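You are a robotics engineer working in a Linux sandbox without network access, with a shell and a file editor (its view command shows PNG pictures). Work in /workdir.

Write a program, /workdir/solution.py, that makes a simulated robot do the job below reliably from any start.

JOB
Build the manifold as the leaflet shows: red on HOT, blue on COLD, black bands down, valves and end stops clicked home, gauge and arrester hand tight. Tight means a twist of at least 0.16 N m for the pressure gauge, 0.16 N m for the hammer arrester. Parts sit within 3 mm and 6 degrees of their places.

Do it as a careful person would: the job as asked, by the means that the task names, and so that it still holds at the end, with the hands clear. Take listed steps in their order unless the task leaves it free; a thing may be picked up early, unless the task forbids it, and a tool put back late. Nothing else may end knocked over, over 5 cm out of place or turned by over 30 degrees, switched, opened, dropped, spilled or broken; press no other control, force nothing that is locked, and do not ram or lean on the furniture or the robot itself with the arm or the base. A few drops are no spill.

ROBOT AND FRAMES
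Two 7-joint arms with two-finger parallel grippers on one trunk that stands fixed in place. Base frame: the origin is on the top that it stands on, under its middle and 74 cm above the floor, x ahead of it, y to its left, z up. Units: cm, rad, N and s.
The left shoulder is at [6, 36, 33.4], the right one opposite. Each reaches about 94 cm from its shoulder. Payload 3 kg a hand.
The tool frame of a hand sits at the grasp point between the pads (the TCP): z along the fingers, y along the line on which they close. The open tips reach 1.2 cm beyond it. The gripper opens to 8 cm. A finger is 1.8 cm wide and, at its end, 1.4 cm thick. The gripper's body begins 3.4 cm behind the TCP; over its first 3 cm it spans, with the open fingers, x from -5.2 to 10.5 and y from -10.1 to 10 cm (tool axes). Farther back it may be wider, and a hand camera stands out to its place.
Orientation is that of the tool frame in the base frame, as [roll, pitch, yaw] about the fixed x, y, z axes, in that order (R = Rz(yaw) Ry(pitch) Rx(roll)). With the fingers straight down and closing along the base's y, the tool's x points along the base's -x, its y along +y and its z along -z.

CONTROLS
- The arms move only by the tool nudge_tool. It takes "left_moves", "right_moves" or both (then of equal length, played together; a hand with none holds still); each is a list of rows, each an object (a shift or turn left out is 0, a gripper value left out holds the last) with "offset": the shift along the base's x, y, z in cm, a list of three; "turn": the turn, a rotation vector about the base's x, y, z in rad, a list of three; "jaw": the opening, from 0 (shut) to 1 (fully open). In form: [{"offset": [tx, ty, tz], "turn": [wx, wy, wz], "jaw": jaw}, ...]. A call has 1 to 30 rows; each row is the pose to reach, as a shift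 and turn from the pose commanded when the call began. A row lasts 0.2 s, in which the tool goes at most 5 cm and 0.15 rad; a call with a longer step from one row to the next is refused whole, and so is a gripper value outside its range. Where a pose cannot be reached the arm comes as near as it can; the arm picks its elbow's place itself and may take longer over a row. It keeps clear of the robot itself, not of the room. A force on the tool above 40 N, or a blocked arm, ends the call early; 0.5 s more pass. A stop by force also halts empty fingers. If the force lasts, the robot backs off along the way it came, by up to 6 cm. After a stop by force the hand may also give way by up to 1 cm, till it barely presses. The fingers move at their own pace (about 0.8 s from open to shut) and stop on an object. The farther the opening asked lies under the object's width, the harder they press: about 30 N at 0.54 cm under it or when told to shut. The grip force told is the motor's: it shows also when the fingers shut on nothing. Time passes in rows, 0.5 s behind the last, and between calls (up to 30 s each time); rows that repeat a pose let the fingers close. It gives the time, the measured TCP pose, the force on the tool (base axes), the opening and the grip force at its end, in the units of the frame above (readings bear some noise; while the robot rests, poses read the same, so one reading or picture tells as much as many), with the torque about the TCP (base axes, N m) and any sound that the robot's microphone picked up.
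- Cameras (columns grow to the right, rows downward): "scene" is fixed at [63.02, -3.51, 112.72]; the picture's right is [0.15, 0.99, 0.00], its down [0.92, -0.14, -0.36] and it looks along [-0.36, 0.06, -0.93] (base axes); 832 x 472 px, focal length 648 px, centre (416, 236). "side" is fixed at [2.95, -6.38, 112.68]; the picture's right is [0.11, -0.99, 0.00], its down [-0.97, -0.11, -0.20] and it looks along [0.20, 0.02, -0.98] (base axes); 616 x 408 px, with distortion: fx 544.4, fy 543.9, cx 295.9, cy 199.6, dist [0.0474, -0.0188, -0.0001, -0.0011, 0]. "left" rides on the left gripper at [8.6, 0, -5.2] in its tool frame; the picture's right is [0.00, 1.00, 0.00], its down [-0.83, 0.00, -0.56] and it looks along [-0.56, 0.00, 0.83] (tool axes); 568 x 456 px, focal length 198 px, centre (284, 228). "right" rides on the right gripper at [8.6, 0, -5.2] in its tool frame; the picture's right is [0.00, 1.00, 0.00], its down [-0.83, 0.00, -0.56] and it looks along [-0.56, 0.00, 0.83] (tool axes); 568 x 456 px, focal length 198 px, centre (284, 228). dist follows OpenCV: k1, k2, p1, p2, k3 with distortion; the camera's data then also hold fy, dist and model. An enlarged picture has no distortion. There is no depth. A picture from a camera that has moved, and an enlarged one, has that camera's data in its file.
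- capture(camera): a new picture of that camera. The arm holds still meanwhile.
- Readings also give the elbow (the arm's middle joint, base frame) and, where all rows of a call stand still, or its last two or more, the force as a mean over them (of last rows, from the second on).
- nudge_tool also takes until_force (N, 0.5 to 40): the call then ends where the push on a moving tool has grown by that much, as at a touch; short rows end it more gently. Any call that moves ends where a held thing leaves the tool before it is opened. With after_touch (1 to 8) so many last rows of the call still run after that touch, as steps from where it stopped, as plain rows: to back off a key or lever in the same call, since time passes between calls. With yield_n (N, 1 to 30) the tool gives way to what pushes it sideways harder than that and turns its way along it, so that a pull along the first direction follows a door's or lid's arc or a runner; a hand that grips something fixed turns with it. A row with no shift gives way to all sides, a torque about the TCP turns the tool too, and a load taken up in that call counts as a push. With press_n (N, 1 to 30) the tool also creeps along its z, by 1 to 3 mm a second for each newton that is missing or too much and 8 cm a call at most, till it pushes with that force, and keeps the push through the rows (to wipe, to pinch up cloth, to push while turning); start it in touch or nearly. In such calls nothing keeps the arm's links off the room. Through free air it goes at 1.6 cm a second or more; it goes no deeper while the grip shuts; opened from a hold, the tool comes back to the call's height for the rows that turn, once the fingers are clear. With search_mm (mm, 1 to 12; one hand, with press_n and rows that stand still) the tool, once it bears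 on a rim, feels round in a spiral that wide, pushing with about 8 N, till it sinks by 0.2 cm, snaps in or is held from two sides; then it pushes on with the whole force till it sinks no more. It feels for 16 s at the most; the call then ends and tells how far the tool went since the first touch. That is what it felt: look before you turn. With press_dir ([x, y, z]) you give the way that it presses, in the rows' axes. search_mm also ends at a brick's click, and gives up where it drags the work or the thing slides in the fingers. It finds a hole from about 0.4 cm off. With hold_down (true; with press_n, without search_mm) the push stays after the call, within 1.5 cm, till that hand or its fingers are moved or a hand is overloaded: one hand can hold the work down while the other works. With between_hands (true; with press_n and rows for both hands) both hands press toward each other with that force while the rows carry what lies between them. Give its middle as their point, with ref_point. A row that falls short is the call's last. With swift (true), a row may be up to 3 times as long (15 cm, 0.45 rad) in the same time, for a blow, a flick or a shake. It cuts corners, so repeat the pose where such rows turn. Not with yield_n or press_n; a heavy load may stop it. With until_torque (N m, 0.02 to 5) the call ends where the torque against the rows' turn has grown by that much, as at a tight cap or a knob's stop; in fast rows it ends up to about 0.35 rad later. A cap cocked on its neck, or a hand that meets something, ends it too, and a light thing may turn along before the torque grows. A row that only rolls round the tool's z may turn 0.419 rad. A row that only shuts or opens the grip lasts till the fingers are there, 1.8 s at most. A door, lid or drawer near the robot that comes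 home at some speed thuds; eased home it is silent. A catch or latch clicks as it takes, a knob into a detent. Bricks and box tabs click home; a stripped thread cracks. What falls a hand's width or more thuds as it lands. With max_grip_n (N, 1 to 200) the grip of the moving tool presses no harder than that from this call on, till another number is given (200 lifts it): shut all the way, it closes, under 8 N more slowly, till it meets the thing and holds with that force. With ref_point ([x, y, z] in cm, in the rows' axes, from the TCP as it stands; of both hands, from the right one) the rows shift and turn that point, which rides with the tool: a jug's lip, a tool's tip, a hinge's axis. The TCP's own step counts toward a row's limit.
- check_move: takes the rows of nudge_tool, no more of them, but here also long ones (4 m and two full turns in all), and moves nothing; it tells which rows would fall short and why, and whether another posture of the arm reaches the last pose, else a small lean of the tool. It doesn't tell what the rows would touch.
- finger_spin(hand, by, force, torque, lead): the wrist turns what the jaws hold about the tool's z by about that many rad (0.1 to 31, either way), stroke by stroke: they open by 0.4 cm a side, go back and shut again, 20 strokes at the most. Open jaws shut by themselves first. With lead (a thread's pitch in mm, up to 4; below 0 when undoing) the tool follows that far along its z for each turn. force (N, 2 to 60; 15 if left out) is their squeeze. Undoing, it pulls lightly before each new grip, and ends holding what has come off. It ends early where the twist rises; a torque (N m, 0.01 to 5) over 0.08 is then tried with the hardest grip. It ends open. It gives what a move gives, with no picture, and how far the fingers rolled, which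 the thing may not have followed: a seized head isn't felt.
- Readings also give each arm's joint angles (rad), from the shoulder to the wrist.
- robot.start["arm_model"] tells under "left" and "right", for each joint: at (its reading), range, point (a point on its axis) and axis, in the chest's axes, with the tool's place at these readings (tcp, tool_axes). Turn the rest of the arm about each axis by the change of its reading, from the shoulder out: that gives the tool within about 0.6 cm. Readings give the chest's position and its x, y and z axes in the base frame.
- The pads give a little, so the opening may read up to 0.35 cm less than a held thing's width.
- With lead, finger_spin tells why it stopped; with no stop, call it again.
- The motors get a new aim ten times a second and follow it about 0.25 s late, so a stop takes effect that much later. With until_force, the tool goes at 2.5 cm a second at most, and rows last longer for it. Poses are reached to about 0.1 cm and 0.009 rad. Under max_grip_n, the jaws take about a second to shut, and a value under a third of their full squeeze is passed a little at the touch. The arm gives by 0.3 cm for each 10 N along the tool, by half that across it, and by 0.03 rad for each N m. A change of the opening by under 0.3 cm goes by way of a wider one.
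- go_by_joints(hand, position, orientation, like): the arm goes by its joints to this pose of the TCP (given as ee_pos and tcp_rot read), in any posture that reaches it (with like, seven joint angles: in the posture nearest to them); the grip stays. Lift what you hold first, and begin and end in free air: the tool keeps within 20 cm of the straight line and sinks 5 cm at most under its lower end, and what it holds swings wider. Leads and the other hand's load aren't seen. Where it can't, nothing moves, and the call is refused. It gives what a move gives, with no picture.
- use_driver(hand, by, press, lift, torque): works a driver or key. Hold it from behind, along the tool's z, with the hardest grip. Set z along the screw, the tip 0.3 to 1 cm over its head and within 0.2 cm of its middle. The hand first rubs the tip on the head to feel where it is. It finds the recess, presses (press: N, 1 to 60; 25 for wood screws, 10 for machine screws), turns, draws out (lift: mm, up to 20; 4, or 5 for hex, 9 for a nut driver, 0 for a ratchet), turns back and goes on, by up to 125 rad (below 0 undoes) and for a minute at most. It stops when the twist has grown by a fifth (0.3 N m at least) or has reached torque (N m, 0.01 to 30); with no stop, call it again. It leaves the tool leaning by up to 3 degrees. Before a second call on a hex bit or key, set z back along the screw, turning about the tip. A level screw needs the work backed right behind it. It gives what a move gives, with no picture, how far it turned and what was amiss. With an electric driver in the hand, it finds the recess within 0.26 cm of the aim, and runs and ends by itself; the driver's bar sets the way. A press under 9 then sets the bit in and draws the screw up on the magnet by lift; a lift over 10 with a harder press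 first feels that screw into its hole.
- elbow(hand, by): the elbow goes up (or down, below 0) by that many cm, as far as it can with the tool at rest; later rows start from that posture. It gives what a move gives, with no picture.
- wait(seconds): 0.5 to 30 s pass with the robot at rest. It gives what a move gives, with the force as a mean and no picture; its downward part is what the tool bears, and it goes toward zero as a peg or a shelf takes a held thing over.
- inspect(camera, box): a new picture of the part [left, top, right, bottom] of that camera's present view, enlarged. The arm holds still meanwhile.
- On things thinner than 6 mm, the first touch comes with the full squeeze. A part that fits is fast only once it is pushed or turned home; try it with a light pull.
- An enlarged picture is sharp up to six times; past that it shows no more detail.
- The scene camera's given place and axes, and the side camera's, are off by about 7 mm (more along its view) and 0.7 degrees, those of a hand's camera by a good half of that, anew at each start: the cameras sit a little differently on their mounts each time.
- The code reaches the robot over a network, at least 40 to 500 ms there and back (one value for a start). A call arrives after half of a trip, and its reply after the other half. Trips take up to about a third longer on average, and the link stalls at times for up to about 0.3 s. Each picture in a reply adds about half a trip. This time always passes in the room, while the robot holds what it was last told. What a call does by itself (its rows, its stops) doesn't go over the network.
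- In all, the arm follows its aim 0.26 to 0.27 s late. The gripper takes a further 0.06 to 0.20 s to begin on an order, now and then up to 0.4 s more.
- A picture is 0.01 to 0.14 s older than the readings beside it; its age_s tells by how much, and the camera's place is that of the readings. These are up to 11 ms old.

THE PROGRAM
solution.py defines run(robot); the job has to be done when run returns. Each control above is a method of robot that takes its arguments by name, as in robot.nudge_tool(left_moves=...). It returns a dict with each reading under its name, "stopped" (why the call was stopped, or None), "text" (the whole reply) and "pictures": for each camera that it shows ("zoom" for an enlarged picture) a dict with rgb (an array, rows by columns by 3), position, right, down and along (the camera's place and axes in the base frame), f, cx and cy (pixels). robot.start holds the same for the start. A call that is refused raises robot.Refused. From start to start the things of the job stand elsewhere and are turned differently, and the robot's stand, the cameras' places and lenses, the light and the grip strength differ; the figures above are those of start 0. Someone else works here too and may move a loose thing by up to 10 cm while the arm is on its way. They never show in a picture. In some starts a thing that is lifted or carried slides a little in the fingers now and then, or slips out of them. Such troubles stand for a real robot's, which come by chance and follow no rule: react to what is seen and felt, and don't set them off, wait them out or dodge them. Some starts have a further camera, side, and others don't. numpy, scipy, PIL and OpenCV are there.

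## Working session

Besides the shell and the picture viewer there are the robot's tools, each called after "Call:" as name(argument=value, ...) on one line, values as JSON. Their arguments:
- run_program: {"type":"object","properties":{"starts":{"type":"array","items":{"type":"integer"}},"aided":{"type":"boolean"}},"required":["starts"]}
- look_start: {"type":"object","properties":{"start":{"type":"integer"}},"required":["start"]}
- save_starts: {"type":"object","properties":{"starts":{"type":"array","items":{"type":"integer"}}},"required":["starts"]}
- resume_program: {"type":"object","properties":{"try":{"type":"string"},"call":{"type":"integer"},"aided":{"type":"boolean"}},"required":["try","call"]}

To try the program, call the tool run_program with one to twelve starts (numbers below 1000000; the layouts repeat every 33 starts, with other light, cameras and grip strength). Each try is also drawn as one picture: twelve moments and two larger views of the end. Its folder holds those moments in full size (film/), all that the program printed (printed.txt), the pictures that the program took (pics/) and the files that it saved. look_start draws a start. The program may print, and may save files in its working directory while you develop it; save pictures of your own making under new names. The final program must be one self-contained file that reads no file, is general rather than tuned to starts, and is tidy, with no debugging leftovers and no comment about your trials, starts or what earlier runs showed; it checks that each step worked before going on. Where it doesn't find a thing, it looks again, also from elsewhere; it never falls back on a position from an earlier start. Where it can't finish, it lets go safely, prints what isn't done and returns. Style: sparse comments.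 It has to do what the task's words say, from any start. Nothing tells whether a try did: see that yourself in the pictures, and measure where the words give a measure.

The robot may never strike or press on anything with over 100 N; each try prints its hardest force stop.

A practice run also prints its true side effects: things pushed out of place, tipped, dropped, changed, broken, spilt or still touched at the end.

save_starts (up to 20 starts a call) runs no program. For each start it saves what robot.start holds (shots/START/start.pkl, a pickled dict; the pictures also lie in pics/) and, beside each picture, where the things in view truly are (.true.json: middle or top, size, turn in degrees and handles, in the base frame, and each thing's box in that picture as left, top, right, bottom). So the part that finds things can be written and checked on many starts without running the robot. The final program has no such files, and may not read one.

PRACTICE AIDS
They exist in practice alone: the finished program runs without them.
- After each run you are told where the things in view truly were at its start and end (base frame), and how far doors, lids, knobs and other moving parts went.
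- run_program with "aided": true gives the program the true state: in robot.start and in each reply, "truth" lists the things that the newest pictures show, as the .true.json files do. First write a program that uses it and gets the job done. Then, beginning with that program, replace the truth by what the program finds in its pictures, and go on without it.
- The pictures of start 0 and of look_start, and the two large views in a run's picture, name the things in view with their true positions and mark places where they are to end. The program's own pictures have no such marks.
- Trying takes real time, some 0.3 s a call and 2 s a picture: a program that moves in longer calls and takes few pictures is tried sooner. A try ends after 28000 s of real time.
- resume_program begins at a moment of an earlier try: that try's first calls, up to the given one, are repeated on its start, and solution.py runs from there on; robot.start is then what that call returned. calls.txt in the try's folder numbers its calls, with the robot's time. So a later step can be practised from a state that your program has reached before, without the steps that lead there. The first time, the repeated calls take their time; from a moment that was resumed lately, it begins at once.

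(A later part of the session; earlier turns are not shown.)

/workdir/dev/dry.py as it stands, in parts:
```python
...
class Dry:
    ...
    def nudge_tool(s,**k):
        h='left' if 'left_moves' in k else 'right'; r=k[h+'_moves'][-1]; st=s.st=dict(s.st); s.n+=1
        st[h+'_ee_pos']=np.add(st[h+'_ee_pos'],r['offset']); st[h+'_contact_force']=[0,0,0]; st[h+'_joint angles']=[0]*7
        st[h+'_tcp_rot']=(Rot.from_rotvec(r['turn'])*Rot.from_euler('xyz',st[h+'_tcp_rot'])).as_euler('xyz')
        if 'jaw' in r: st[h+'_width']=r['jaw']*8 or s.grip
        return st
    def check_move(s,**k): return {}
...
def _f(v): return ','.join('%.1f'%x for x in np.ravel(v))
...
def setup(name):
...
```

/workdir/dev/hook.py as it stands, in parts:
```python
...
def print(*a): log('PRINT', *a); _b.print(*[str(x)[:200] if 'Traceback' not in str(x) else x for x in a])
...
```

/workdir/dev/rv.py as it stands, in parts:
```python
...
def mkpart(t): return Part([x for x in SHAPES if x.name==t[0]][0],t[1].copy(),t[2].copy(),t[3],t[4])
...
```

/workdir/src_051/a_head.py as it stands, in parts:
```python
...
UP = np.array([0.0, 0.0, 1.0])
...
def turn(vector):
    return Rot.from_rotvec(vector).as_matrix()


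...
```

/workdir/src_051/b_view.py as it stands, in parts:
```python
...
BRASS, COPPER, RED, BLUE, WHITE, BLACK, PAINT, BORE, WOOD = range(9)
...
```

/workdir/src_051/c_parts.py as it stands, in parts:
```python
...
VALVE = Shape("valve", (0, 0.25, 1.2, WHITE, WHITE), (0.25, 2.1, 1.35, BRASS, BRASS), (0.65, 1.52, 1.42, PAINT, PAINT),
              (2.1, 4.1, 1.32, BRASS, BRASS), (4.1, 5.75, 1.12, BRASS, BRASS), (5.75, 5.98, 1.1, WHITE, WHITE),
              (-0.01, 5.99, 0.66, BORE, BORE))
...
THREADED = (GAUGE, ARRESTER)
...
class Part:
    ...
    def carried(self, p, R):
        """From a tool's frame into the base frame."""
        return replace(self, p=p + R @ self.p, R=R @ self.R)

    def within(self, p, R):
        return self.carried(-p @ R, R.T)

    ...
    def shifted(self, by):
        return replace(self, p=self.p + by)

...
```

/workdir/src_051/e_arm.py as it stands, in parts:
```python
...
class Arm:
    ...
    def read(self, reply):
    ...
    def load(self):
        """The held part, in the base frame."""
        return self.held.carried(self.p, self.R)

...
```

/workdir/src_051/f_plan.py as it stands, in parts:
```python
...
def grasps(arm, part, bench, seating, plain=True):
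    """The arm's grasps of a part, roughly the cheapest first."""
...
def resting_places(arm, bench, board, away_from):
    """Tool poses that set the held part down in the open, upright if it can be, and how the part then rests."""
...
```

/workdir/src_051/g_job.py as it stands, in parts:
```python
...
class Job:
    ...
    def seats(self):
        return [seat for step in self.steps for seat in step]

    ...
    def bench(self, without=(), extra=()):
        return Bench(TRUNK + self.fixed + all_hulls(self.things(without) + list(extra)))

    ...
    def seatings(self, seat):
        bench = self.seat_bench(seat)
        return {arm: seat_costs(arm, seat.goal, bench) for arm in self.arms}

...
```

```bash
cd /workdir; sed -n 110,175p src/c_parts.py; cat > dev/t_lv.py <<'E'
import sys; argv=sys.argv; sys.argv=['x']
exec(open('/workdir/dev/dry.py').read())
j=setup('051_start340')
d=pickle.load(open('/workdir/runs/051_start340/views.pkl','rb'))
for k in (47,48,64,65,67,68,70):
    for n in d['views'][k]['notes']:
        p=mkpart(n[1]); print(k,n[0],_f(p.p),np.round(p.R.T,2).tolist())
j.loose=[p for p in j.loose if not(p.shape is VALVE and p.colour==RED) and p.shape not in THREADED]
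for s in j.seats[:4]: s.part,s.fast=s.goal,True
seat=j.seats[4]; st=j.seatings(seat)
for k in (48,65,68):
    p=mkpart(d['views'][k]['notes'][0][1])
    for a in j.arms:
        for plain in (True,False):
            for g in islice(grasps(a,p,j.bench(),st[a],plain),1):
                print(k,a.name,plain,'%.1f'%g.cost,yl(g.R),_f(p.within(g.p,g.R).p))
p=mkpart(d['views'][68]['notes'][0][1])
for yaw in np.arange(12)*np.pi/6:
    q=p.shifted(-p.middle).carried(p.middle,turn(UP*yaw))
    print(_f(q.R[:,2]),[('%.1f'%g.cost,yl(g.R)) for plain in (True,False) for g in islice(grasps(j.arms[0],q,j.bench(),st[j.arms[0]],plain),1)])
E
timeout 500 python3 dev/t_lv.py
```

```text
    @property
    def upright(self):
        return self.R[2, 2] > 0.97

    @property
    def standing(self):
        return abs(self.R[2, 2]) > 0.97

    def carried(self, p, R):
        """From a tool's frame into the base frame."""
        return replace(self, p=p + R @ self.p, R=R @ self.R)

    def within(self, p, R):
        return self.carried(-p @ R, R.T)

    def tool_for(self, hold):
        """The tool's pose that has the part here, if it is held so."""
        R = self.R @ hold.R.T
        return self.p - R @ hold.p, R

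    def shifted(self, by):
        return replace(self, p=self.p + by)

    def reversed(self):
        return replace(self, p=self.top, R=self.R * [1, -1, -1])

    def gaps(self, ground):
        """How far it is over the ground where it comes nearest, and over the lowest ground under it."""
        points = np.concatenate(self.hulls())
        return (points[:, 2] - ground.height(ground.tight, points)).min(), points[:, 2].min() - ground.height(ground.bare, points).min()

    def hulls(self, grow=0.0):
        """Its convex pieces, each as points around it."""
        spokes = heading(np.linspace(0, 2 * np.pi, 16, endpoint=False))
        pieces = [np.r_[spokes * (r + grow) + UP * (low - grow), spokes * (r + grow) + UP * (high + grow)]
                  for low, high, r in self.shape.stack[:, :3]]
        if self.shape is VALVE:
            pieces.append(box([1.0, -1.5, 2.6], [2.5, 1.5, 3.6], grow))
        return [self.p + piece @ self.R.T for piece in pieces]


# What a pixel that looks like each material (columns) says for a surface of each material (rows).
WORTH = np.float32([[1.0, 0.4, 0.0, 0.0, 0.5, 0.3, -0.8],
                    [0.0, 1.0, 0.2, -0.8, 0.2, 0.0, -0.8],
                    [-0.3, 0.1, 1.0, -0.8, -0.3, 0.0, -0.8],
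                    [-0.3, -0.5, -0.8, 1.0, -0.3, 0.0, -0.8],
                    [0.1, -0.3, -0.3, -0.3, 1.0, 0.0, -0.5],
                    [0.0, -0.2, 0.0, 0.0, -0.2, 1.0, -0.6],
                    [-0.2, -0.1, 1.0, 1.0, -0.2, 0.0, -0.8],
                    [0.6, 0.3, 0.0, 0.0, 0.0, 1.0, -0.3],
                    [-0.5, -0.5, -0.5, -0.5, 0.0, 0.0, 1.0]])


class Search:
    """Finds parts by trying poses of their shapes against the colours in several views."""

    def __init__(self, views, known, ground):
        self.views, self.ground, self.maps = views, ground, []
        self.random = np.random.default_rng(0)
        for view in views:
            worth = np.concatenate([np.int8(view.materials(rows) @ WORTH[:WOOD].T * 80) for rows in np.array_split(view.rgb, 12)])
            worth[view.cover(known)] = 0
            self.maps.append(worth)

    def explain(self, part):
47 confirm 34.0,25.1,3.0 [[0.99, -0.1, 0.1], [-0.12, -0.13, 0.98], [-0.08, -0.99, -0.14]]
48 confirm 34.0,25.1,2.8 [[0.99, -0.09, 0.09], [-0.1, -0.1, 0.99], [-0.08, -0.99, -0.1]]
64 confirm 32.7,28.2,2.6 [[-0.93, -0.31, 0.17], [-0.2, 0.07, -0.98], [0.29, -0.95, -0.13]]
65 confirm 32.7,28.2,2.6 [[-0.93, -0.3, 0.19], [-0.21, 0.05, -0.98], [0.29, -0.95, -0.11]]
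67 confirm 55.7,38.9,1.9 [[-0.96, -0.28, 0.1], [-0.12, 0.08, -0.99], [0.27, -0.96, -0.11]]
68 confirm 55.7,38.8,1.7 [[-0.96, -0.27, 0.11], [-0.13, 0.06, -0.99], [0.26, -0.96, -0.09]]
70 confirm 56.8,38.5,1.9 [[-0.86, -0.5, 0.11], [-0.15, 0.04, -0.99], [0.49, -0.86, -0.12]]
48 left False 21.3 (-1.65, 0.25) 1.0,-0.0,1.1
65 left False 20.7 (-1.28, 0.45) 0.9,0.0,1.0
68 left True 20.2 (-1.3, 0.2) 5.1,0.0,0.9
68 left False 19.3 (-1.3, 0.35) 1.0,0.0,0.3
0.3,-1.0,-0.1 [('20.2', (-1.3, 0.2)), ('19.3', (-1.3, 0.35))]
0.7,-0.7,-0.1 [('20.4', (-0.78, -0.05)), ('19.2', (-0.78, 0.4))]
1.0,-0.3,-0.1 [('20.6', (-0.26, 0.1))]
1.0,0.3,-0.1 [('21.1', (0.27, 0.5)), ('16.5', (0.27, 0.9))]
0.7,0.7,-0.1 [('20.2', (0.79, 0.25)), ('19.2', (0.79, 0.55))]
0.3,1.0,-0.1 [('20.1', (1.31, 0.5)), ('19.3', (1.31, 0.55))]
-0.3,1.0,-0.1 [('21.1', (1.84, 0.5)), ('19.3', (-1.3, -0.35))]
-0.7,0.7,-0.1 [('20.8', (-0.78, -0.15)), ('19.2', (-0.78, -0.35))]
-1.0,0.3,-0.1 [('21.6', (-0.26, -0.1)), ('20.9', (-0.26, -0.15))]
-1.0,-0.3,-0.1 [('20.7', (0.27, -0.05))]
-0.7,-0.7,-0.1 [('22.1', (-2.35, -0.15)), ('19.5', (-2.35, 0.1))]
-0.3,-1.0,-0.1 [('20.3', (-1.83, 0.05)), ('19.4', (-1.83, 0.25))]
```

```bash
cd /workdir; cat > dev/t_lv.py <<'E'
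import sys; argv=sys.argv; sys.argv=['x']
exec(open('/workdir/dev/dry.py').read())
j=setup('051_start340')
d=pickle.load(open('/workdir/runs/051_start340/views.pkl','rb'))
j.loose=[p for p in j.loose if not(p.shape is VALVE and p.colour==RED) and p.shape not in THREADED]
for s in j.seats[:4]: s.part,s.fast=s.goal,True
seat=j.seats[4]; st=j.seatings(seat)
v=d['views'][69]; a=j.arms[0]; a.p,a.R=v['p'],v['R']; a.held=mkpart(v['notes'][0][1]).within(a.p,a.R)
t=time.time(); out=[]
for n,(p,R,part) in enumerate(resting_places(a,j.bench(),j.board,())):
    gs=[(g.cost,h.name,yl(g.R)) for h in j.arms for g in islice(grasps(h,part,j.bench(),st[h]),1)]
    out.append((min(gs,default=(40,)),n,_f(part.middle),_f(part.R[:,2])))
print(len(out),time.time()-t)
for o in sorted(out)[:25]: print(o)
print([_f(p.middle) for p in j.loose])
E
timeout 500 python3 dev/t_lv.py
```

```text
33 0.9027211666107178
((np.float64(19.57792793088461), 'left', (-1.05, 0.15)), 1, '58.4,36.1,1.4', '0.5,-0.9,0.0')
((np.float64(19.71326663065316), 'left', (-1.83, 0.05)), 2, '56.4,36.1,1.4', '-0.3,-1.0,0.0')
((np.float64(19.810279582229313), 'left', (1.31, 0.05)), 6, '56.4,40.1,1.4', '0.3,1.0,0.0')
((np.float64(20.217855484929032), 'left', (1.57, 0.05)), 9, '56.4,40.1,1.4', '0.0,1.0,0.0')
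((np.float64(20.646339226368877), 'left', (-0.79, -0.2)), 0, '58.4,36.1,1.4', '0.7,-0.7,0.0')
((np.float64(20.660021066245747), 'left', (-0.0, 0.2)), 11, '56.4,36.1,1.4', '1.0,-0.0,0.0')
((np.float64(20.69201306893616), 'left', (1.57, 0.3)), 28, '36.4,38.0,2.3', '0.0,1.0,0.0')
((np.float64(20.741066027252984), 'left', (0.79, -0.05)), 3, '58.4,38.1,1.4', '0.7,0.7,0.0')
((np.float64(21.270634973812736), 'left', (1.57, -0.15)), 12, '56.4,42.1,1.4', '0.0,1.0,0.0')
((np.float64(21.44204861784729), 'left', (-1.05, -0.4)), 7, '58.5,32.1,1.4', '0.5,-0.9,0.0')
((np.float64(21.859111939945514), 'left', (0.52, -0.3)), 4, '58.4,38.1,1.4', '0.9,0.5,0.0')
((np.float64(22.058641650983994), 'left', (-0.79, -0.25)), 8, '56.5,32.1,1.4', '0.7,-0.7,0.0')
((np.float64(22.54183852519677), 'left', (-2.62, -0.35)), 5, '58.4,36.1,1.4', '-0.9,-0.5,0.0')
((np.float64(25.419286583056163), 'left', (-0.0, -0.15)), 30, '22.5,-18.0,2.3', '1.0,-0.0,0.0')
((40,), 10, '54.5,34.0,1.4', '-0.3,-1.0,0.0')
((40,), 13, '58.4,38.1,1.4', '-1.0,0.3,0.0')
((40,), 14, '36.5,26.0,2.3', '0.3,-1.0,0.0')
((40,), 15, '44.5,32.0,2.3', '-1.0,-0.3,0.0')
((40,), 16, '38.5,30.0,2.3', '0.9,0.5,0.0')
((40,), 17, '46.5,32.0,2.3', '0.3,1.0,0.0')
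((40,), 18, '38.5,30.0,2.3', '-0.7,-0.7,0.0')
((40,), 19, '46.5,34.0,2.3', '0.0,1.0,0.0')
((40,), 20, '10.5,6.0,1.4', '-0.5,-0.9,0.0')
((40,), 21, '36.5,26.0,2.3', '0.5,0.9,0.0')
((40,), 22, '10.5,2.0,1.4', '-1.0,0.3,0.0')
['24.0,25.0,3.9', '31.5,32.0,3.9', '37.6,-27.5,4.8', '45.0,-27.5,4.8', '45.0,-20.5,4.8', '24.0,32.0,3.9', '32.4,-31.4,2.1', '37.5,-20.5,4.8', '11.8,-14.3,1.2', '30.5,-17.7,2.1', '17.6,-23.5,2.1', '27.3,-25.9,2.1', '45.1,-34.5,4.8', '37.5,-34.5,4.8', '22.5,-40.9,2.1']
```

```bash
cd /workdir; for s in 360 362; do echo == $s; cut -c1-330 runs/051_start$s/log.txt | awk '/TOPPLE end/{n++} n' | grep -B14 -A8 -m1 "passed its limit"; done; echo == 359;  cut -c1-260 runs/051_start359/log.txt | grep -v "joints\|unwind\|->" | tail -22
```

```text
== 360
== 362
== 359
[347 793] PRINT valve 2 on HOT: the valve is not as it seemed
[349 796] GRASP left rval(23.93,39.00,0.90 m0.82) y-0.26 l0.75 cost 4.0 open 3.7
[357 806] PRINT valve 2 on HOT: the hand did not get to the valve
[374 825] search 23.95,39.00,2.00 14 views 46 3 [0, 0, 5, 6, 6] rval(27.55,41.15,3.67 ax -0.16,-0.98,-0.08 m0.71) bval(23.99,25.04,0.90 m0.79) bval(30.50,32.49,0.90 m0.76) bval(24.01,32.00,0.90 m0.74) rval(23.96,39.00,0.90 m0.75) missing []
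[376 829] GRASP left rval(23.96,39.00,0.90 m0.75) y-0.52 l0.75 cost 5.7 open 3.7
[386 842]   stopped: stopped in row 3 (left hand): the held thing left the tool; the commanded pose is now the measured one
[387 844]   held rval(-3.71,0.00,4.27 ax 0.67,-0.00,-0.74 m0.89) w 2.34
[394 852]   track -0.05,0.01,0.00 0.0036
[395 852]   hold v52 True d -0.11,0.00,-0.09 0.55,-2.94,-0.59 m0.63 y-0.54 l0.73
[420 888]   insert valve 2 on HOT True -0.01,0.04,0.15
[428 901] GRASP left rval(27.55,41.15,3.67 ax -0.16,-0.98,-0.08 m0.71) y1.41 l0.50 cost 29.6 open 8.0
[437 914] PRINT valve 3 on HOT: the valve is not where it was
[453 933] search 27.06,38.21,2.00 14 views 55 3 [0, 0, 4, 6, 6] rval(21.49,45.79,2.25 ax -0.10,-0.92,0.38 m0.71) bval(30.51,32.50,0.90 m0.83) bval(24.01,32.01,0.90 m0.81) bval(24.01,25.03,0.90 m0.79) missing []
[468 965] inspect v60 valve 3 on HOT False None
[530 1046] search 32.50,-1.49,0.00 60 views 61 12 [0, 0, 4, 6, 6] rval(21.36,45.80,2.08 ax -0.08,-0.91,0.40 m0.83) missing []
[544 1069] inspect v75 valve 3 on HOT False None
[601 1144] search 32.50,-1.49,0.00 60 views 76 12 [0, 0, 4, 6, 6] rval(21.48,45.73,2.27 ax -0.10,-0.91,0.40 m0.81) missing []
[614 1164] inspect v90 valve 3 on HOT False None
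[672 1239] search 32.50,-1.49,0.00 60 views 91 12 [0, 0, 4, 6, 6] rval(21.55,45.81,2.27 ax -0.14,-0.92,0.36 m0.70) missing []
[672 1239] PRINT Stopped: no valve is in sight and in reach
[676 1250] PRINT Not done: valve 3 on HOT, valve 1 on COLD, valve 2 on COLD, valve 3 on COLD, riser 1 on HOT, riser 2 on HOT, riser 3 on HOT, riser 1 on COLD, riser 2 on COLD, riser 3 on COLD, end stop 1 on HOT, end stop 2 on HOT, end stop 3 on HOT, end stop 1
[676 1250] end
```

```bash
cd /workdir; for s in 360 362; do echo == $s; cut -c1-330 runs/051_start$s/log.txt | grep -B16 -A6 -m1 "PRINT.*fell short"; done; echo == 359;  cut -c1-300 runs/051_start359/log.txt | grep -v "joints\|unwind\|->" | grep -A8 TOPPLE
```

```text
== 360
[1176 1822] GRASP right end(39.98,-39.24,0.90 m0.79) y1.40 l0.00 cost 0.9 open 3.5
[1187 1838]   held end(0.05,0.00,1.41 ax -0.00,0.00,-1.00 m0.96) w 2.18
[1193 1846]   joints right 0.07,0.06,0.87,2.27,-0.05,0.83,-0.75 37.21,5.80,24.18 y1.72 l-0.00 roll 0.00
[1194 1846]   hold v125 True d -0.02,-0.00,0.01 0.00,0.80,-0.00 m0.97 y1.72 l-0.00
[1209 1867]   insert end stop 1 on HOT True 0.09,-0.04,-0.03
[1212 1870] GRASP right end(28.95,-27.54,0.90 m0.79) y0.96 l0.45 cost 1.8 open 3.5
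[1215 1874]   joints right -0.32,-0.07,0.84,2.84,-0.21,0.77,-0.27 31.20,-24.91,9.79 y0.96 l0.45 roll -0.33
[1222 1884]   held end(-0.82,-0.00,1.57 ax 0.44,0.00,-0.90 m1.00) w 2.22
[1225 1889]    right hand out of re row 4 (row 4: joint 4 at its end (1 is at the shoulder); short by 0.1 cm and 0.14 rad) -0.61,-1.31,1.62,3.03,1.51,1.31,-1.43 28.88,-27.39,10.16 y0.95 l0.08 roll -0.23
[1226 1890] TOPPLE end(29.28,-26.83,8.53 ax -0.21,-0.30,0.93 m1.00) cheap True
[1226 1890] PRINT end stop 2 on HOT: test topple of the end stop
[1228 1892]    right hand out of re row 1 (row 1: the arm would meet the robot's body; short by 0.5 cm and 0.0 rad) -0.59,-1.71,1.46,3.03,1.40,1.73,-1.45 28.77,-27.25,15.72 y0.95 l0.08 roll -0.23
[1229 1892]   cannot follow right 45.01,-50.01,44.39 y0.00 l0.00 roll -0.44 ["row 1, 2, 3 (row 1: the arm would meet the robot's body; short by 18.1 cm and 0.0 rad; another posture of the "] -0.59,-1.71,1.46,3.03,1.40,1.73,-1.45
[1230 1893]    right hand out of re row 1 (row 1: the arm would meet the robot's body; short by 3.6 cm and 0.0 rad) -0.59,-1.71,1.46,3.03,1.40,1.73,-1.45 28.76,-27.27,15.70 y0.95 l0.08 roll -0.23
[1231 1894]    right hand out of re row 1 (row 1: the arm would meet the robot's body; short by 3.6 cm and 0.087 rad) -0.59,-1.71,1.46,3.03,1.40,1.73,-1.45 28.76,-27.27,15.70 y0.95 l0.08 roll -0.23
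[1232 1895]    right hand out of re row 1 (row 1: the arm would meet the robot's body; short by 3.6 cm and 0.087 rad) -0.59,-1.71,1.46,3.03,1.40,1.73,-1.45 28.76,-27.27,15.70 y0.95 l0.08 roll -0.23
[1232 1895] PRINT end stop 2 on HOT: the right arm fell short
[1233 1895]   cannot follow right 45.01,-50.01,44.39 y0.00 l0.00 roll -0.44 ["row 1, 2, 3 (row 1: the arm would meet the robot's body; short by 18.0 cm and 0.0 rad; another posture of the "] -0.59,-1.71,1.46,3.03,1.40,1.73,-1.45
[1234 1897]    right hand out of re row 1 (row 1: the arm would meet the robot's body; short by 3.5 cm and 0.0 rad) -0.59,-1.71,1.46,3.03,1.40,1.73,-1.45 28.76,-27.27,15.70 y0.95 l0.08 roll -0.23
[1235 1897]    right hand out of re row 1 (row 1: the arm would meet the robot's body; short by 3.6 cm and 0.087 rad) -0.59,-1.71,1.46,3.03,1.40,1.73,-1.45 28.76,-27.27,15.70 y0.95 l0.08 roll -0.23
[1236 1898]    right hand out of re row 1 (row 1: the arm would meet the robot's body; short by 3.6 cm and 0.087 rad) -0.59,-1.71,1.46,3.03,1.40,1.73,-1.45 28.76,-27.27,15.70 y0.95 l0.08 roll -0.23
[1236 1898] PRINT end stop 2 on HOT: the right arm fell short
[1237 1898]   cannot follow right 45.01,-50.01,44.39 y0.00 l0.00 roll -0.44 ["row 1, 2, 3 (row 1: the arm would meet the robot's body; short by 18.0 cm and 0.0 rad; another posture of the "] -0.59,-1.71,1.46,3.03,1.40,1.73,-1.45
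== 362
[901 1450] inspect v97 riser 3 on COLD True d 0.01,-0.06,0.02 r 0.59,-0.06,0.00 m1.00 | T -0.07,-0.11,0.05 y-61 t0
[903 1453] GRASP right end(30.64,-21.71,0.90 m0.85) y1.48 l0.30 cost 1.7 open 3.5
[914 1474]   held end(-0.56,-0.00,1.54 ax 0.30,0.00,-0.95 m0.95) w 2.25
[921 1481]   hold v100 True d -0.13,-0.00,0.11 0.00,-1.65,0.00 m1.00 y1.80 l0.30
[940 1506]   insert end stop 1 on HOT True 0.07,0.17,-0.07
[943 1508] GRASP right end(29.03,-27.44,0.90 m0.78) y0.96 l0.45 cost 1.8 open 3.5
[954 1524]   held end(-0.72,0.00,1.53 ax 0.44,-0.00,-0.90 m0.98) w 2.23
[957 1530]    right hand out of re row 4 (row 4: joint 4 at its end (1 is at the shoulder); short by 0.0 cm and 0.087 rad) -0.71,-0.82,1.63,3.03,1.47,0.83,-1.48 29.03,-27.47,7.91 y0.96 l0.04 roll -0.19
[958 1531]    right hand out of re row 1 (row 1: joint 4 at its end (1 is at the shoulder); short by 0.6 cm and 0.0 rad) -0.65,-1.18,1.66,3.03,1.58,1.18,-1.48 29.18,-27.42,8.75 y0.96 l0.04 roll -0.20
[958 1531] TOPPLE end(29.40,-26.93,6.36 ax -0.23,-0.34,0.91 m0.98) cheap True
[958 1531] PRINT end stop 2 on HOT: test topple of the end stop
[960 1533]    right hand out of re row 1 (row 1: the arm would meet the robot's body; short by 1.0 cm and 0.0 rad) -0.63,-1.25,1.65,3.04,1.57,1.25,-1.47 29.24,-27.27,9.35 y0.96 l0.04 roll -0.20
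[961 1533]   cannot follow right 45.01,-50.00,44.40 y0.00 l0.00 roll -0.44 ["row 1 (row 1: the arm would meet the robot's body; short by 15.7 cm and 0.0 rad; another posture of the arm re"] -0.63,-1.25,1.65,3.04,1.57,1.25,-1.47
[962 1534]    right hand out of re row 2 (row 2: the arm would meet the robot's body; short by 3.8 cm and 0.0 rad) -0.80,-1.23,1.67,2.91,1.54,1.23,-1.51 32.86,-26.02,9.12 y0.96 l0.04 roll -0.19
[963 1535]    right hand out of re row 1 (row 1: the arm would meet the robot's body; short by 3.8 cm and 0.087 rad) -0.81,-1.23,1.67,2.91,1.54,1.23,-1.51 32.88,-25.99,9.12 y0.96 l0.04 roll -0.19
[964 1536]    right hand out of re row 1 (row 1: the arm would meet the robot's body; short by 3.8 cm and 0.087 rad) -0.81,-1.23,1.67,2.91,1.54,1.23,-1.51 32.88,-25.99,9.12 y0.96 l0.04 roll -0.19
[964 1536] PRINT end stop 2 on HOT: the right arm fell short
[965 1536]   cannot follow right 45.01,-50.00,44.40 y0.00 l0.00 roll -0.44 ["row 1, 2, 3 (row 1: the arm would meet the robot's body; short by 3.5 cm and 0.0 rad; another posture of the a"] -0.81,-1.23,1.67,2.91,1.54,1.23,-1.51
[966 1538]    right hand out of re row 1 (row 1: the arm would meet the robot's body; short by 3.5 cm and 0.0 rad) -0.81,-1.23,1.67,2.91,1.54,1.23,-1.51 32.88,-25.99,9.12 y0.96 l0.04 roll -0.19
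[967 1538]    right hand out of re row 1 (row 1: the arm would meet the robot's body; short by 3.6 cm and 0.087 rad) -0.81,-1.23,1.67,2.91,1.54,1.23,-1.51 32.88,-25.99,9.12 y0.96 l0.04 roll -0.19
[968 1539]    right hand out of re row 1 (row 1: the arm would meet the robot's body; short by 3.8 cm and 0.087 rad) -0.81,-1.23,1.67,2.91,1.54,1.23,-1.51 32.88,-25.99,9.12 y0.96 l0.04 roll -0.19
[968 1539] PRINT end stop 2 on HOT: the right arm fell short
[969 1539]   cannot follow right 45.01,-50.00,44.40 y0.00 l0.00 roll -0.44 ["row 1, 2, 3 (row 1: the arm would meet the robot's body; short by 3.5 cm and 0.0 rad; another posture of the a"] -0.81,-1.23,1.67,2.91,1.54,1.23,-1.51
== 359
[320 755] TOPPLE rval(32.95,42.17,8.57 ax -0.08,-0.46,0.88 m0.95) cheap True
[320 755] PRINT valve 2 on HOT: test topple of the valve
[336 776] search 32.71,40.78,2.00 14 views 40 3 [0, 0, 5, 6, 6] rval(35.30,40.99,2.65 ax -0.11,-0.99,-0.13 m0.80) bval(30.47,32.50,0.90 m0.80) rval(23.93,39.00,0.90 m0.82) bval(23.93,31.96,0.90 m0.76) missing []
[338 780] ENDWISE 0.30,0.00,0.30
[338 780] GRASP left rval(35.30,40.99,2.65 ax -0.11,-0.99,-0.13 m0.80) y-0.11 l0.15 cost 25.8 open 7.3
[347 793] PRINT valve 2 on HOT: the valve is not as it seemed
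[349 796] GRASP left rval(23.93,39.00,0.90 m0.82) y-0.26 l0.75 cost 4.0 open 3.7
[357 806] PRINT valve 2 on HOT: the hand did not get to the valve
[374 825] search 23.95,39.00,2.00 14 views 46 3 [0, 0, 5, 6, 6] rval(27.55,41.15,3.67 ax -0.16,-0.98,-0.08 m0.71) bval(23.99,25.04,0.90 m0.79) bval(30.50,32.49,0.90 m0.76) bval(24.01,32.00,0.90 m0.74) rval(23.96,39.00,0.90 m0.75) missing []
```

```bash
cd /workdir; python3 dev/rv.py 051_start359 3 0.8 41 47 53 54 55 56
```

```text
(no output)
```

View /workdir/v/a.png

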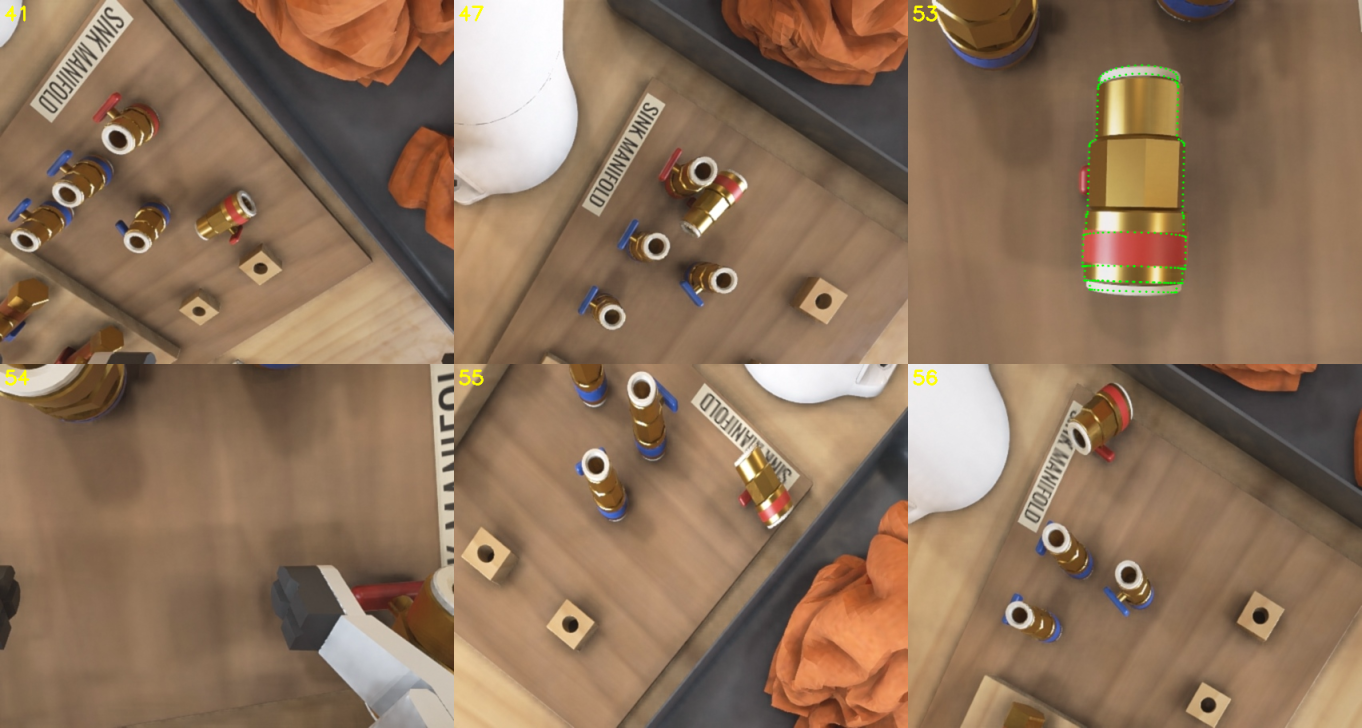

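```bash
cd /workdir; grep -B1 "not as it seemed" runs/04[5-9]_start*/log.txt runs/05*_start*/log.txt | cut -c1-170; grep -h "elbow" runs/*/calls.txt | head -3
cat > solution.py <<'E'
def run(robot):
    print(robot.start["right_joint angles"], robot.start["right_elbow"], robot.start["right_ee_pos"])
    for by in (40, 20):
        try:
            r = robot.elbow(hand="right", by=by)
            print(r["right_joint angles"], r["right_elbow"], r["right_ee_pos"], r["stopped"], r["clock"])
        except robot.Refused as e:
            print("refused", e)
    print({k: v for k, v in robot.check_move(right_moves=[{"offset": [8, 3, 15]}]).items() if k != "pictures"})
E
```

```text
runs/051_start332/log.txt-[351 812] GRASP left rval(35.64,42.40,2.56 ax 0.94,-0.32,-0.11 m0.76) y1.24 l0.15 cost 26.0 open 7.3
runs/051_start332/log.txt:[356 820] PRINT valve 2 on HOT: the valve is not as it seemed
--
runs/051_start332/log.txt-[435 937] GRASP left rval(53.45,29.05,2.32 ax -0.00,1.00,-0.00 m0.86) y1.57 l0.65 cost 11.2 open 3.7
runs/051_start332/log.txt:[440 942] PRINT valve 3 on HOT: the valve is not as it seemed
--
runs/051_start359/log.txt-[342 786]   joints left -0.80,-0.16,0.82,2.92,0.23,0.50,-0.31 36.49,37.87,10.43 y-0.11 l0.15 roll 0.63
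runs/051_start359/log.txt:[347 793] PRINT valve 2 on HOT: the valve is not as it seemed
```

Call:
resume_program(try="051_start360", call=1232)

```text
start 360: the program ran to its end; ended at 1897 s after 3 calls; force stops 1, the hardest at 40 N; side effects: none; picture: runs/052_start360/film.png
truly, at the start (base frame, cm): red riser pipe middle [45.0, -34.5, 4.8], turned -90.0 degrees; blue riser pipe middle [45.0, -27.5, 4.8], turned -90.0 degrees; blue riser pipe middle [45.0, -20.5, 4.8], turned -90.0 degrees; red riser pipe middle [37.5, -34.5, 4.8], turned -90.0 degrees; blue riser pipe middle [37.5, -27.5, 4.8], turned -90.0 degrees; red riser pipe middle [37.5, -20.5, 4.8], turned -90.0 degrees; red stop valve middle [23.5, 39.0, 3.9], turned -90.0 degrees; blue stop valve middle [22.4, 34.1, 3.9], turned -78.0 degrees; blue stop valve middle [23.2, 21.7, 3.9], turned -114.0 degrees; red stop valve middle [31.0, 39.0, 3.9], turned -90.0 degrees; blue stop valve middle [31.0, 32.0, 3.9], turned -90.0 degrees; red stop valve middle [31.0, 25.0, 3.9], turned -90.0 degrees; push-fit end stop middle [19.6, -21.4, 2.2], turned 38.0 degrees; push-fit end stop middle [19.4, -26.7, 2.2], turned 127.0 degrees; push-fit end stop middle [23.8, -39.8, 2.2], turned -78.0 degrees; push-fit end stop middle [28.3, -18.1, 2.2], turned -141.0 degrees
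truly, at the end (base frame, cm): red riser pipe middle [37.3, 5.6, 15.7], turned -36.0 degrees; blue riser pipe middle [27.7, -1.4, 15.8], turned -47.0 degrees; blue riser pipe middle [27.6, 5.5, 15.8], turned -47.0 degrees; red riser pipe middle [37.2, -8.4, 15.8], turned -47.0 degrees; blue riser pipe middle [27.7, -8.5, 15.8], turned -57.0 degrees; red riser pipe middle [37.2, -1.3, 15.8], turned -67.0 degrees; red stop valve middle [36.7, -8.4, 10.7], turned -90.0 degrees; blue stop valve middle [27.1, -1.4, 10.7], turned -91.0 degrees; blue stop valve middle [27.2, -8.4, 10.7], turned -89.0 degrees; red stop valve middle [36.7, -1.4, 10.7], turned -91.0 degrees; blue stop valve middle [27.1, 5.6, 10.7], turned -90.0 degrees; red stop valve middle [36.7, 5.6, 10.7], turned -89.0 degrees; push-fit end stop middle [19.6, -21.4, 2.2], turned 38.0 degrees; push-fit end stop middle [19.4, -26.7, 2.2], turned 127.0 degrees; push-fit end stop middle [23.8, -39.8, 2.2], turned -78.0 degrees; push-fit end stop middle [28.3, -18.1, 2.2], turned -141.0 degrees
[-0.595, -1.707, 1.461, 3.026, 1.396, 1.73, -1.447] [-15.4, -11.47, 29.89] [28.74, -27.25, 15.68]
[-0.574, -1.562, 1.421, 3.032, 1.34, 1.592, -1.422] [-16.03, -11.86, 34.65] [28.75, -27.25, 15.68] None 1896.1
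[-0.574, -1.564, 1.421, 3.032, 1.34, 1.592, -1.422] [-16.03, -11.86, 34.65] [28.75, -27.25, 15.69] None 1897.0
{'stopped': None, 'text': "right hand would fall short: row 1 (row 1: the arm would meet the robot's body; short by 16.8 cm and 0.0 rad; another posture of the arm reaches the last pose)", 'right hand would fall short': "row 1 (row 1: the arm would meet the robot's body; short by 16.8 cm and 0.0 rad; another posture of the arm reaches the last pose)"}
```

```bash
cd /workdir; cat > solution.py <<'E'
def run(robot):
    for p in ([28.75,-27.25,15.7],[38, -25, 30], [45, -50, 44.4]):
        try:
            r = robot.go_by_joints(hand="right", position=p, orientation=robot.start["right_tcp_rot"], like=[0, 0, 0, 2.1, 0, 1.1, 0]) if p[2] > 20 else robot.nudge_tool(right_moves=[{"offset": [2*k, -2*k, 0.5*k]} for k in range(1,2)])
            print(r["right_joint angles"], r["right_elbow"], r["right_ee_pos"], r["stopped"], r["clock"], r["text"][:300])
        except robot.Refused as e:
            print("refused", e)
E
```

```text
(no output)
```

Call:
resume_program(try="051_start360", call=1232)

```text
start 360: the program ran to its end; ended at 1901 s after 3 calls; force stops 0; side effects: none; picture: runs/053_start360/film.png
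truly, at the start (base frame, cm): red riser pipe middle [45.0, -34.5, 4.8], turned -90.0 degrees; blue riser pipe middle [45.0, -27.5, 4.8], turned -90.0 degrees; blue riser pipe middle [45.0, -20.5, 4.8], turned -90.0 degrees; red riser pipe middle [37.5, -34.5, 4.8], turned -90.0 degrees; blue riser pipe middle [37.5, -27.5, 4.8], turned -90.0 degrees; red riser pipe middle [37.5, -20.5, 4.8], turned -90.0 degrees; red stop valve middle [23.5, 39.0, 3.9], turned -90.0 degrees; blue stop valve middle [22.4, 34.1, 3.9], turned -78.0 degrees; blue stop valve middle [23.2, 21.7, 3.9], turned -114.0 degrees; red stop valve middle [31.0, 39.0, 3.9], turned -90.0 degrees; blue stop valve middle [31.0, 32.0, 3.9], turned -90.0 degrees; red stop valve middle [31.0, 25.0, 3.9], turned -90.0 degrees; push-fit end stop middle [19.6, -21.4, 2.2], turned 38.0 degrees; push-fit end stop middle [19.4, -26.7, 2.2], turned 127.0 degrees; push-fit end stop middle [23.8, -39.8, 2.2], turned -78.0 degrees; push-fit end stop middle [28.3, -18.1, 2.2], turned -141.0 degrees
truly, at the end (base frame, cm): red riser pipe middle [37.3, 5.6, 15.7], turned -36.0 degrees; blue riser pipe middle [27.7, -1.4, 15.8], turned -47.0 degrees; blue riser pipe middle [27.6, 5.5, 15.8], turned -47.0 degrees; red riser pipe middle [37.2, -8.4, 15.8], turned -47.0 degrees; blue riser pipe middle [27.7, -8.5, 15.8], turned -57.0 degrees; red riser pipe middle [37.2, -1.3, 15.8], turned -67.0 degrees; red stop valve middle [36.7, -8.4, 10.7], turned -90.0 degrees; blue stop valve middle [27.1, -1.4, 10.7], turned -91.0 degrees; blue stop valve middle [27.2, -8.4, 10.7], turned -89.0 degrees; red stop valve middle [36.7, -1.4, 10.7], turned -91.0 degrees; blue stop valve middle [27.1, 5.6, 10.7], turned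 -90.0 degrees; red stop valve middle [36.7, 5.6, 10.7], turned -89.0 degrees; push-fit end stop middle [19.6, -21.4, 2.2], turned 38.0 degrees; push-fit end stop middle [19.4, -26.7, 2.2], turned 127.0 degrees; push-fit end stop middle [23.8, -39.8, 2.2], turned -78.0 degrees; push-fit end stop middle [28.3, -18.1, 2.2], turned -141.0 degrees
[-0.595, -1.707, 1.461, 3.026, 1.396, 1.73, -1.447] [-15.4, -11.47, 29.89] [28.74, -27.25, 15.68] None 1895.8 clock: 1895.8
left_ee_pos: [44.98, 49.91, 44.35]
left_tcp_rot: [-3.138, 0.002, -3.136]
left_contact_force: [0.0, -1.4, -0.1]
left_moment: [-0.02, -0.03, 0.02]
left_width: 3.6
left_grasp_force: 0.1
left_joint angles: [-0.255, -0.463, -0.075, 2.251, -0.03, 1.351, -0.311]
left_elbow: [-0.72, 34.96, 65.
[0.564, -0.593, -0.204, 2.702, -0.171, 1.105, -0.475] [-2.17, -43.31, 64.14] [38.04, -24.99, 29.99] None 1899.3 clock: 1899.3
left_ee_pos: [44.98, 49.91, 44.36]
left_tcp_rot: [-3.138, 0.002, -3.136]
left_contact_force: [0.2, 0.5, -0.8]
left_moment: [-0.01, 0.01, -0.03]
left_width: 3.6
left_grasp_force: 0.1
left_joint angles: [-0.255, -0.463, -0.075, 2.251, -0.03, 1.351, -0.311]
left_elbow: [-0.38, 35.04, 65.1
[0.794, -0.735, -0.815, 2.192, -0.567, 1.569, -0.792] [-1.56, -52.4, 61.0] [44.98, -50.08, 44.45] None 1901.2 clock: 1901.2
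left_ee_pos: [44.99, 49.88, 44.36]
left_tcp_rot: [-3.138, 0.002, -3.138]
left_contact_force: [0.2, -0.1, -0.9]
left_moment: [0.0, 0.04, 0.03]
left_width: 3.6
left_grasp_force: 0.1
left_joint angles: [-0.255, -0.463, -0.075, 2.251, -0.03, 1.351, -0.311]
left_elbow: [-0.7, 34.8, 65.39]
r
```

```bash
cd /workdir; cut -c1-250 runs/051_start354/log.txt | grep -v "joints\|unwind\|->" | sed -n 3,42p; for s in 332 341 346 355 356 357 361; do echo == $s; cut -c1-200 runs/051_start$s/log.txt | grep -v "joints\|unwind\|->" | grep -B2 "did not get\|passed its\|missed\|not where"; done
```

```text
[125 197] GRASP right end(15.47,-22.91,1.24 ax -1.00,0.03,-0.02 m0.72) y1.39 l0.90 cost 32.8 open 3.8
[137 218]   held end(-0.87,-1.25,0.94 ax 0.00,1.00,0.00 m0.96) w 2.45
[138 220] set_down 0
[145 231]   hold v25 True d 0.01,0.00,0.36 0.00,0.00,-0.00 m0.94 y-1.84 l-0.00
[153 245]   touch 57.30,-33.70,1.05 F -0.70,0.45,0.53
[155 248]   put end(57.26,-33.68,1.15 ax 0.97,-0.26,-0.00 m0.96) y-1.83 l-0.00
[161 258] GRASP left gau(41.98,26.50,0.90 m0.88) y-1.22 l0.00 cost 1.8 open 6.2
[171 274]   held gau(-0.09,0.00,4.27 ax 0.01,-0.00,-1.00 m0.65) w 4.88
[179 283]   hold v29 True d 0.06,-0.00,1.68 0.07,1.34,-0.00 m0.90 y-1.25 l0.01
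[179 283]   insert gauge on COLD False -0.05,0.07,2.32
[179 283] set_down 0
[185 292]   hold v30 True d 0.02,-0.00,-0.01 0.11,0.35,-0.00 m0.85 y-0.78 l-0.02
[193 305]   touch 60.46,36.06,-0.14 F -1.15,-0.47,1.43
[196 310]   put gau(60.53,35.99,0.00 m0.90) y-0.79 l-0.02
[208 323] inspect v33 gauge on COLD False None
[210 326] GRASP left gau(60.53,35.99,0.00 m0.90) y-0.79 l0.00 cost 1.5 open 6.2
[214 332]   confirm v34 -0.43,0.02,-0.01 m0.99
[218 340]   confirm v35 -0.43,0.02,-0.01 m0.55
[220 344] PRINT gauge on COLD: the fingers missed the gauge
[235 362] search 60.53,35.99,2.00 14 views 36 3 [1, 1, 6, 6, 6] gau(60.98,43.19,5.50 ax 0.00,0.00,-1.00 m0.92) arr(48.71,35.81,0.90 m0.87) missing []
[237 366] GRASP left gau(60.98,43.19,5.50 ax 0.00,0.00,-1.00 m0.92) y1.13 l-0.45 cost 23.7 open 6.2
[242 375]   confirm v39 -0.09,-0.23,-0.02 m0.77
[247 384]   confirm v40 -0.08,-0.19,-0.04 m0.69
[249 388]   held gau(-1.71,0.00,-2.77 ax 0.44,-0.00,0.90 m0.69) w 4.91
[250 390]   insert gauge on COLD None 33.04,30.14,1.30
[250 390] set_down 0
[256 399]   hold v41 True d -0.14,0.01,0.00 -0.00,-0.45,0.00 m0.84 y0.00 l0.92
[258 403]   touch 13.21,10.02,3.57 F -0.50,-0.30,0.80
[260 406]   put gau(13.26,10.04,2.47 ax -1.00,-0.00,-0.00 m0.69) y0.00 l0.92
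[261 406] GRASP left gau(13.26,10.04,2.47 ax -1.00,-0.00,-0.00 m0.69) y0.00 l0.65 cost 21.5 open 6.2
[267 413] PRINT gauge on COLD: the gauge is not where it was
[282 435] search 10.51,10.04,2.00 14 views 43 3 [1, 1, 6, 6, 6] gau(14.94,9.90,0.49 ax -0.87,-0.04,0.49 m0.83) missing []
[284 438] GRASP left gau(14.94,9.90,0.49 ax -0.87,-0.04,0.49 m0.83) y0.05 l0.65 cost 20.3 open 6.2
[295 459]   held gau(-4.23,0.00,-0.64 ax 0.99,-0.00,0.14 m0.94) w 4.86
[296 461]   insert gauge on COLD None -12.80,-2.94,-3.62
[296 461] set_down 0
[303 476]   hold v48 True d -0.01,0.00,-0.02 0.00,-0.56,-0.01 m0.82 y2.88 l-0.00
[311 489]   touch 7.86,4.70,3.19 F -0.37,-1.25,1.49
[315 496]   put gau(7.85,4.75,2.47 ax 0.97,-0.26,-0.00 m0.94) y2.87 l0.01
[316 496] GRASP left gau(7.85,4.75,2.47 ax 0.97,-0.26,-0.00 m0.94) y-0.26 l0.80 cost 10.6 open 6.2
== 332
== 341
== 346
[419 826]   put rval(12.51,-8.95,1.42 ax 1.00,-0.00,0.00 m0.87) y-0.00 l0.60
[424 836] GRASP right rval(12.51,-8.95,1.42 ax 1.00,-0.00,0.00 m0.87) y-0.00 l0.65 cost 8.1 open 3.7
[429 843] PRINT valve 3 on HOT: the valve is not where it was
--
[677 1177] GRASP left bval(32.68,29.79,2.32 ax 0.97,-0.26,-0.00 m0.84) y-0.26 l0.85 cost 10.9 open 3.7
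[681 1180]   confirm v77 0.33,-0.02,0.07 m0.78
[683 1185] PRINT valve 3 on COLD: the hand did not get to the valve
--
[1238 1924]   insert end stop 3 on HOT True 0.16,0.23,-0.01
[1245 1934] GRASP right end(27.51,-25.45,0.90 m0.82) y0.61 l0.30 cost 2.7 open 3.5
[1249 1939] PRINT end stop 1 on COLD: the end stop is not where it was
--
[1402 2151] GRASP right end(65.45,-37.79,1.15 ax 0.00,-1.00,0.00 m0.96) y-1.57 l0.85 cost 6.6 open 3.5
[1407 2160]   confirm v152 0.38,0.12,-0.06 m0.46
[1409 2165] PRINT end stop 3 on COLD: the hand did not get to the end stop
== 355
[484 934] GRASP left rval(12.91,7.54,1.42 ax 0.87,-0.50,0.00 m0.83) y-0.52 l0.75 cost 12.3 open 3.7
[488 938]   confirm v62 0.15,-0.41,-0.05 m0.89
[490 940] PRINT valve 3 on HOT: the hand did not get to the valve
--
[852 1413] GRASP right bval(59.97,-29.41,1.42 ax 0.50,-0.87,-0.00 m0.89) y-1.05 l0.90 cost 10.9 open 3.7
[856 1417]   confirm v103 -0.20,0.33,0.29 m0.74
[858 1422] PRINT valve 3 on COLD: the hand did not get to the valve
== 356
[430 840]   put rval(24.61,-21.21,2.32 ax 0.97,-0.26,-0.00 m0.81) y-0.26 l-0.03
[436 854] GRASP right rval(24.61,-21.21,2.32 ax 0.97,-0.26,-0.00 m0.81) y-0.06 l0.80 cost 13.1 open 4.9
[440 858] PRINT valve 3 on HOT: the valve is not where it was
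--
[781 1292]   put bval(35.37,23.90,2.32 ax 0.71,0.71,-0.00 m0.91) y-2.36 l0.02
[782 1292] GRASP left bval(35.37,23.90,2.32 ax 0.71,0.71,-0.00 m0.91) y0.79 l0.85 cost 11.0 open 3.7
[787 1300] PRINT valve 3 on COLD: the valve is not where it was
== 357
[591 1078]   put rval(14.70,12.88,1.42 ax 0.26,-0.97,0.00 m0.70) y-1.31 l0.25
[593 1081] GRASP left rval(14.70,12.88,1.42 ax 0.26,-0.97,0.00 m0.70) y-1.31 l0.75 cost 11.2 open 3.7
[597 1084] PRINT valve 3 on HOT: the valve is not where it was
[612 1104] search 15.47,9.99,2.00 14 views 79 3 [0, 0, 4, 6, 6] rval(17.19,13.29,1.52 ax 0.17,-0.98,-0.07 m0.70) missing []
[614 1108] GRASP left rval(17.19,13.29,1.52 ax 0.17,-0.98,-0.07 m0.70) y-1.40 l0.60 cost 20.3 open 3.7
[622 1122] PRINT valve 3 on HOT: the hand did not get to the valve
--
[924 1543]   insert valve 2 on COLD True 0.00,-0.01,-0.06
[928 1549] GRASP left bval(13.37,0.11,1.42 ax 0.71,-0.71,0.00 m0.73) y-0.79 l0.80 cost 13.1 open 6.1
[932 1553] PRINT valve 3 on COLD: the valve is not where it was
== 361
[437 873]   insert valve 2 on HOT True -0.08,0.00,-0.06
[440 876] GRASP left rval(53.83,32.56,1.42 ax 0.87,0.50,0.00 m0.87) y0.52 l0.75 cost 12.6 open 3.7
[445 884] PRINT valve 3 on HOT: the valve is not where it was
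```

```bash
cd /workdir; sed -n 212,222p runs/051_start354/calls.txt | cut -c1-400; python3 dev/rv.py 051_start354 3 0.8 29 30 34 35 36 37; grep -h -A3 "GRASP left gau" runs/04[578]_start*/log.txt runs/051_start*/log.txt | grep -c missed
```

```text
212 330.7 s nudge_tool
213 332.2 s nudge_tool
214 332.5 s inspect
215 333.9 s nudge_tool
216 337.6 s nudge_tool
217 339.6 s nudge_tool
218 339.9 s inspect
219 341.9 s nudge_tool
220 343.8 s nudge_tool
221 345.6 s nudge_tool
222 347.3 s nudge_tool
1
```

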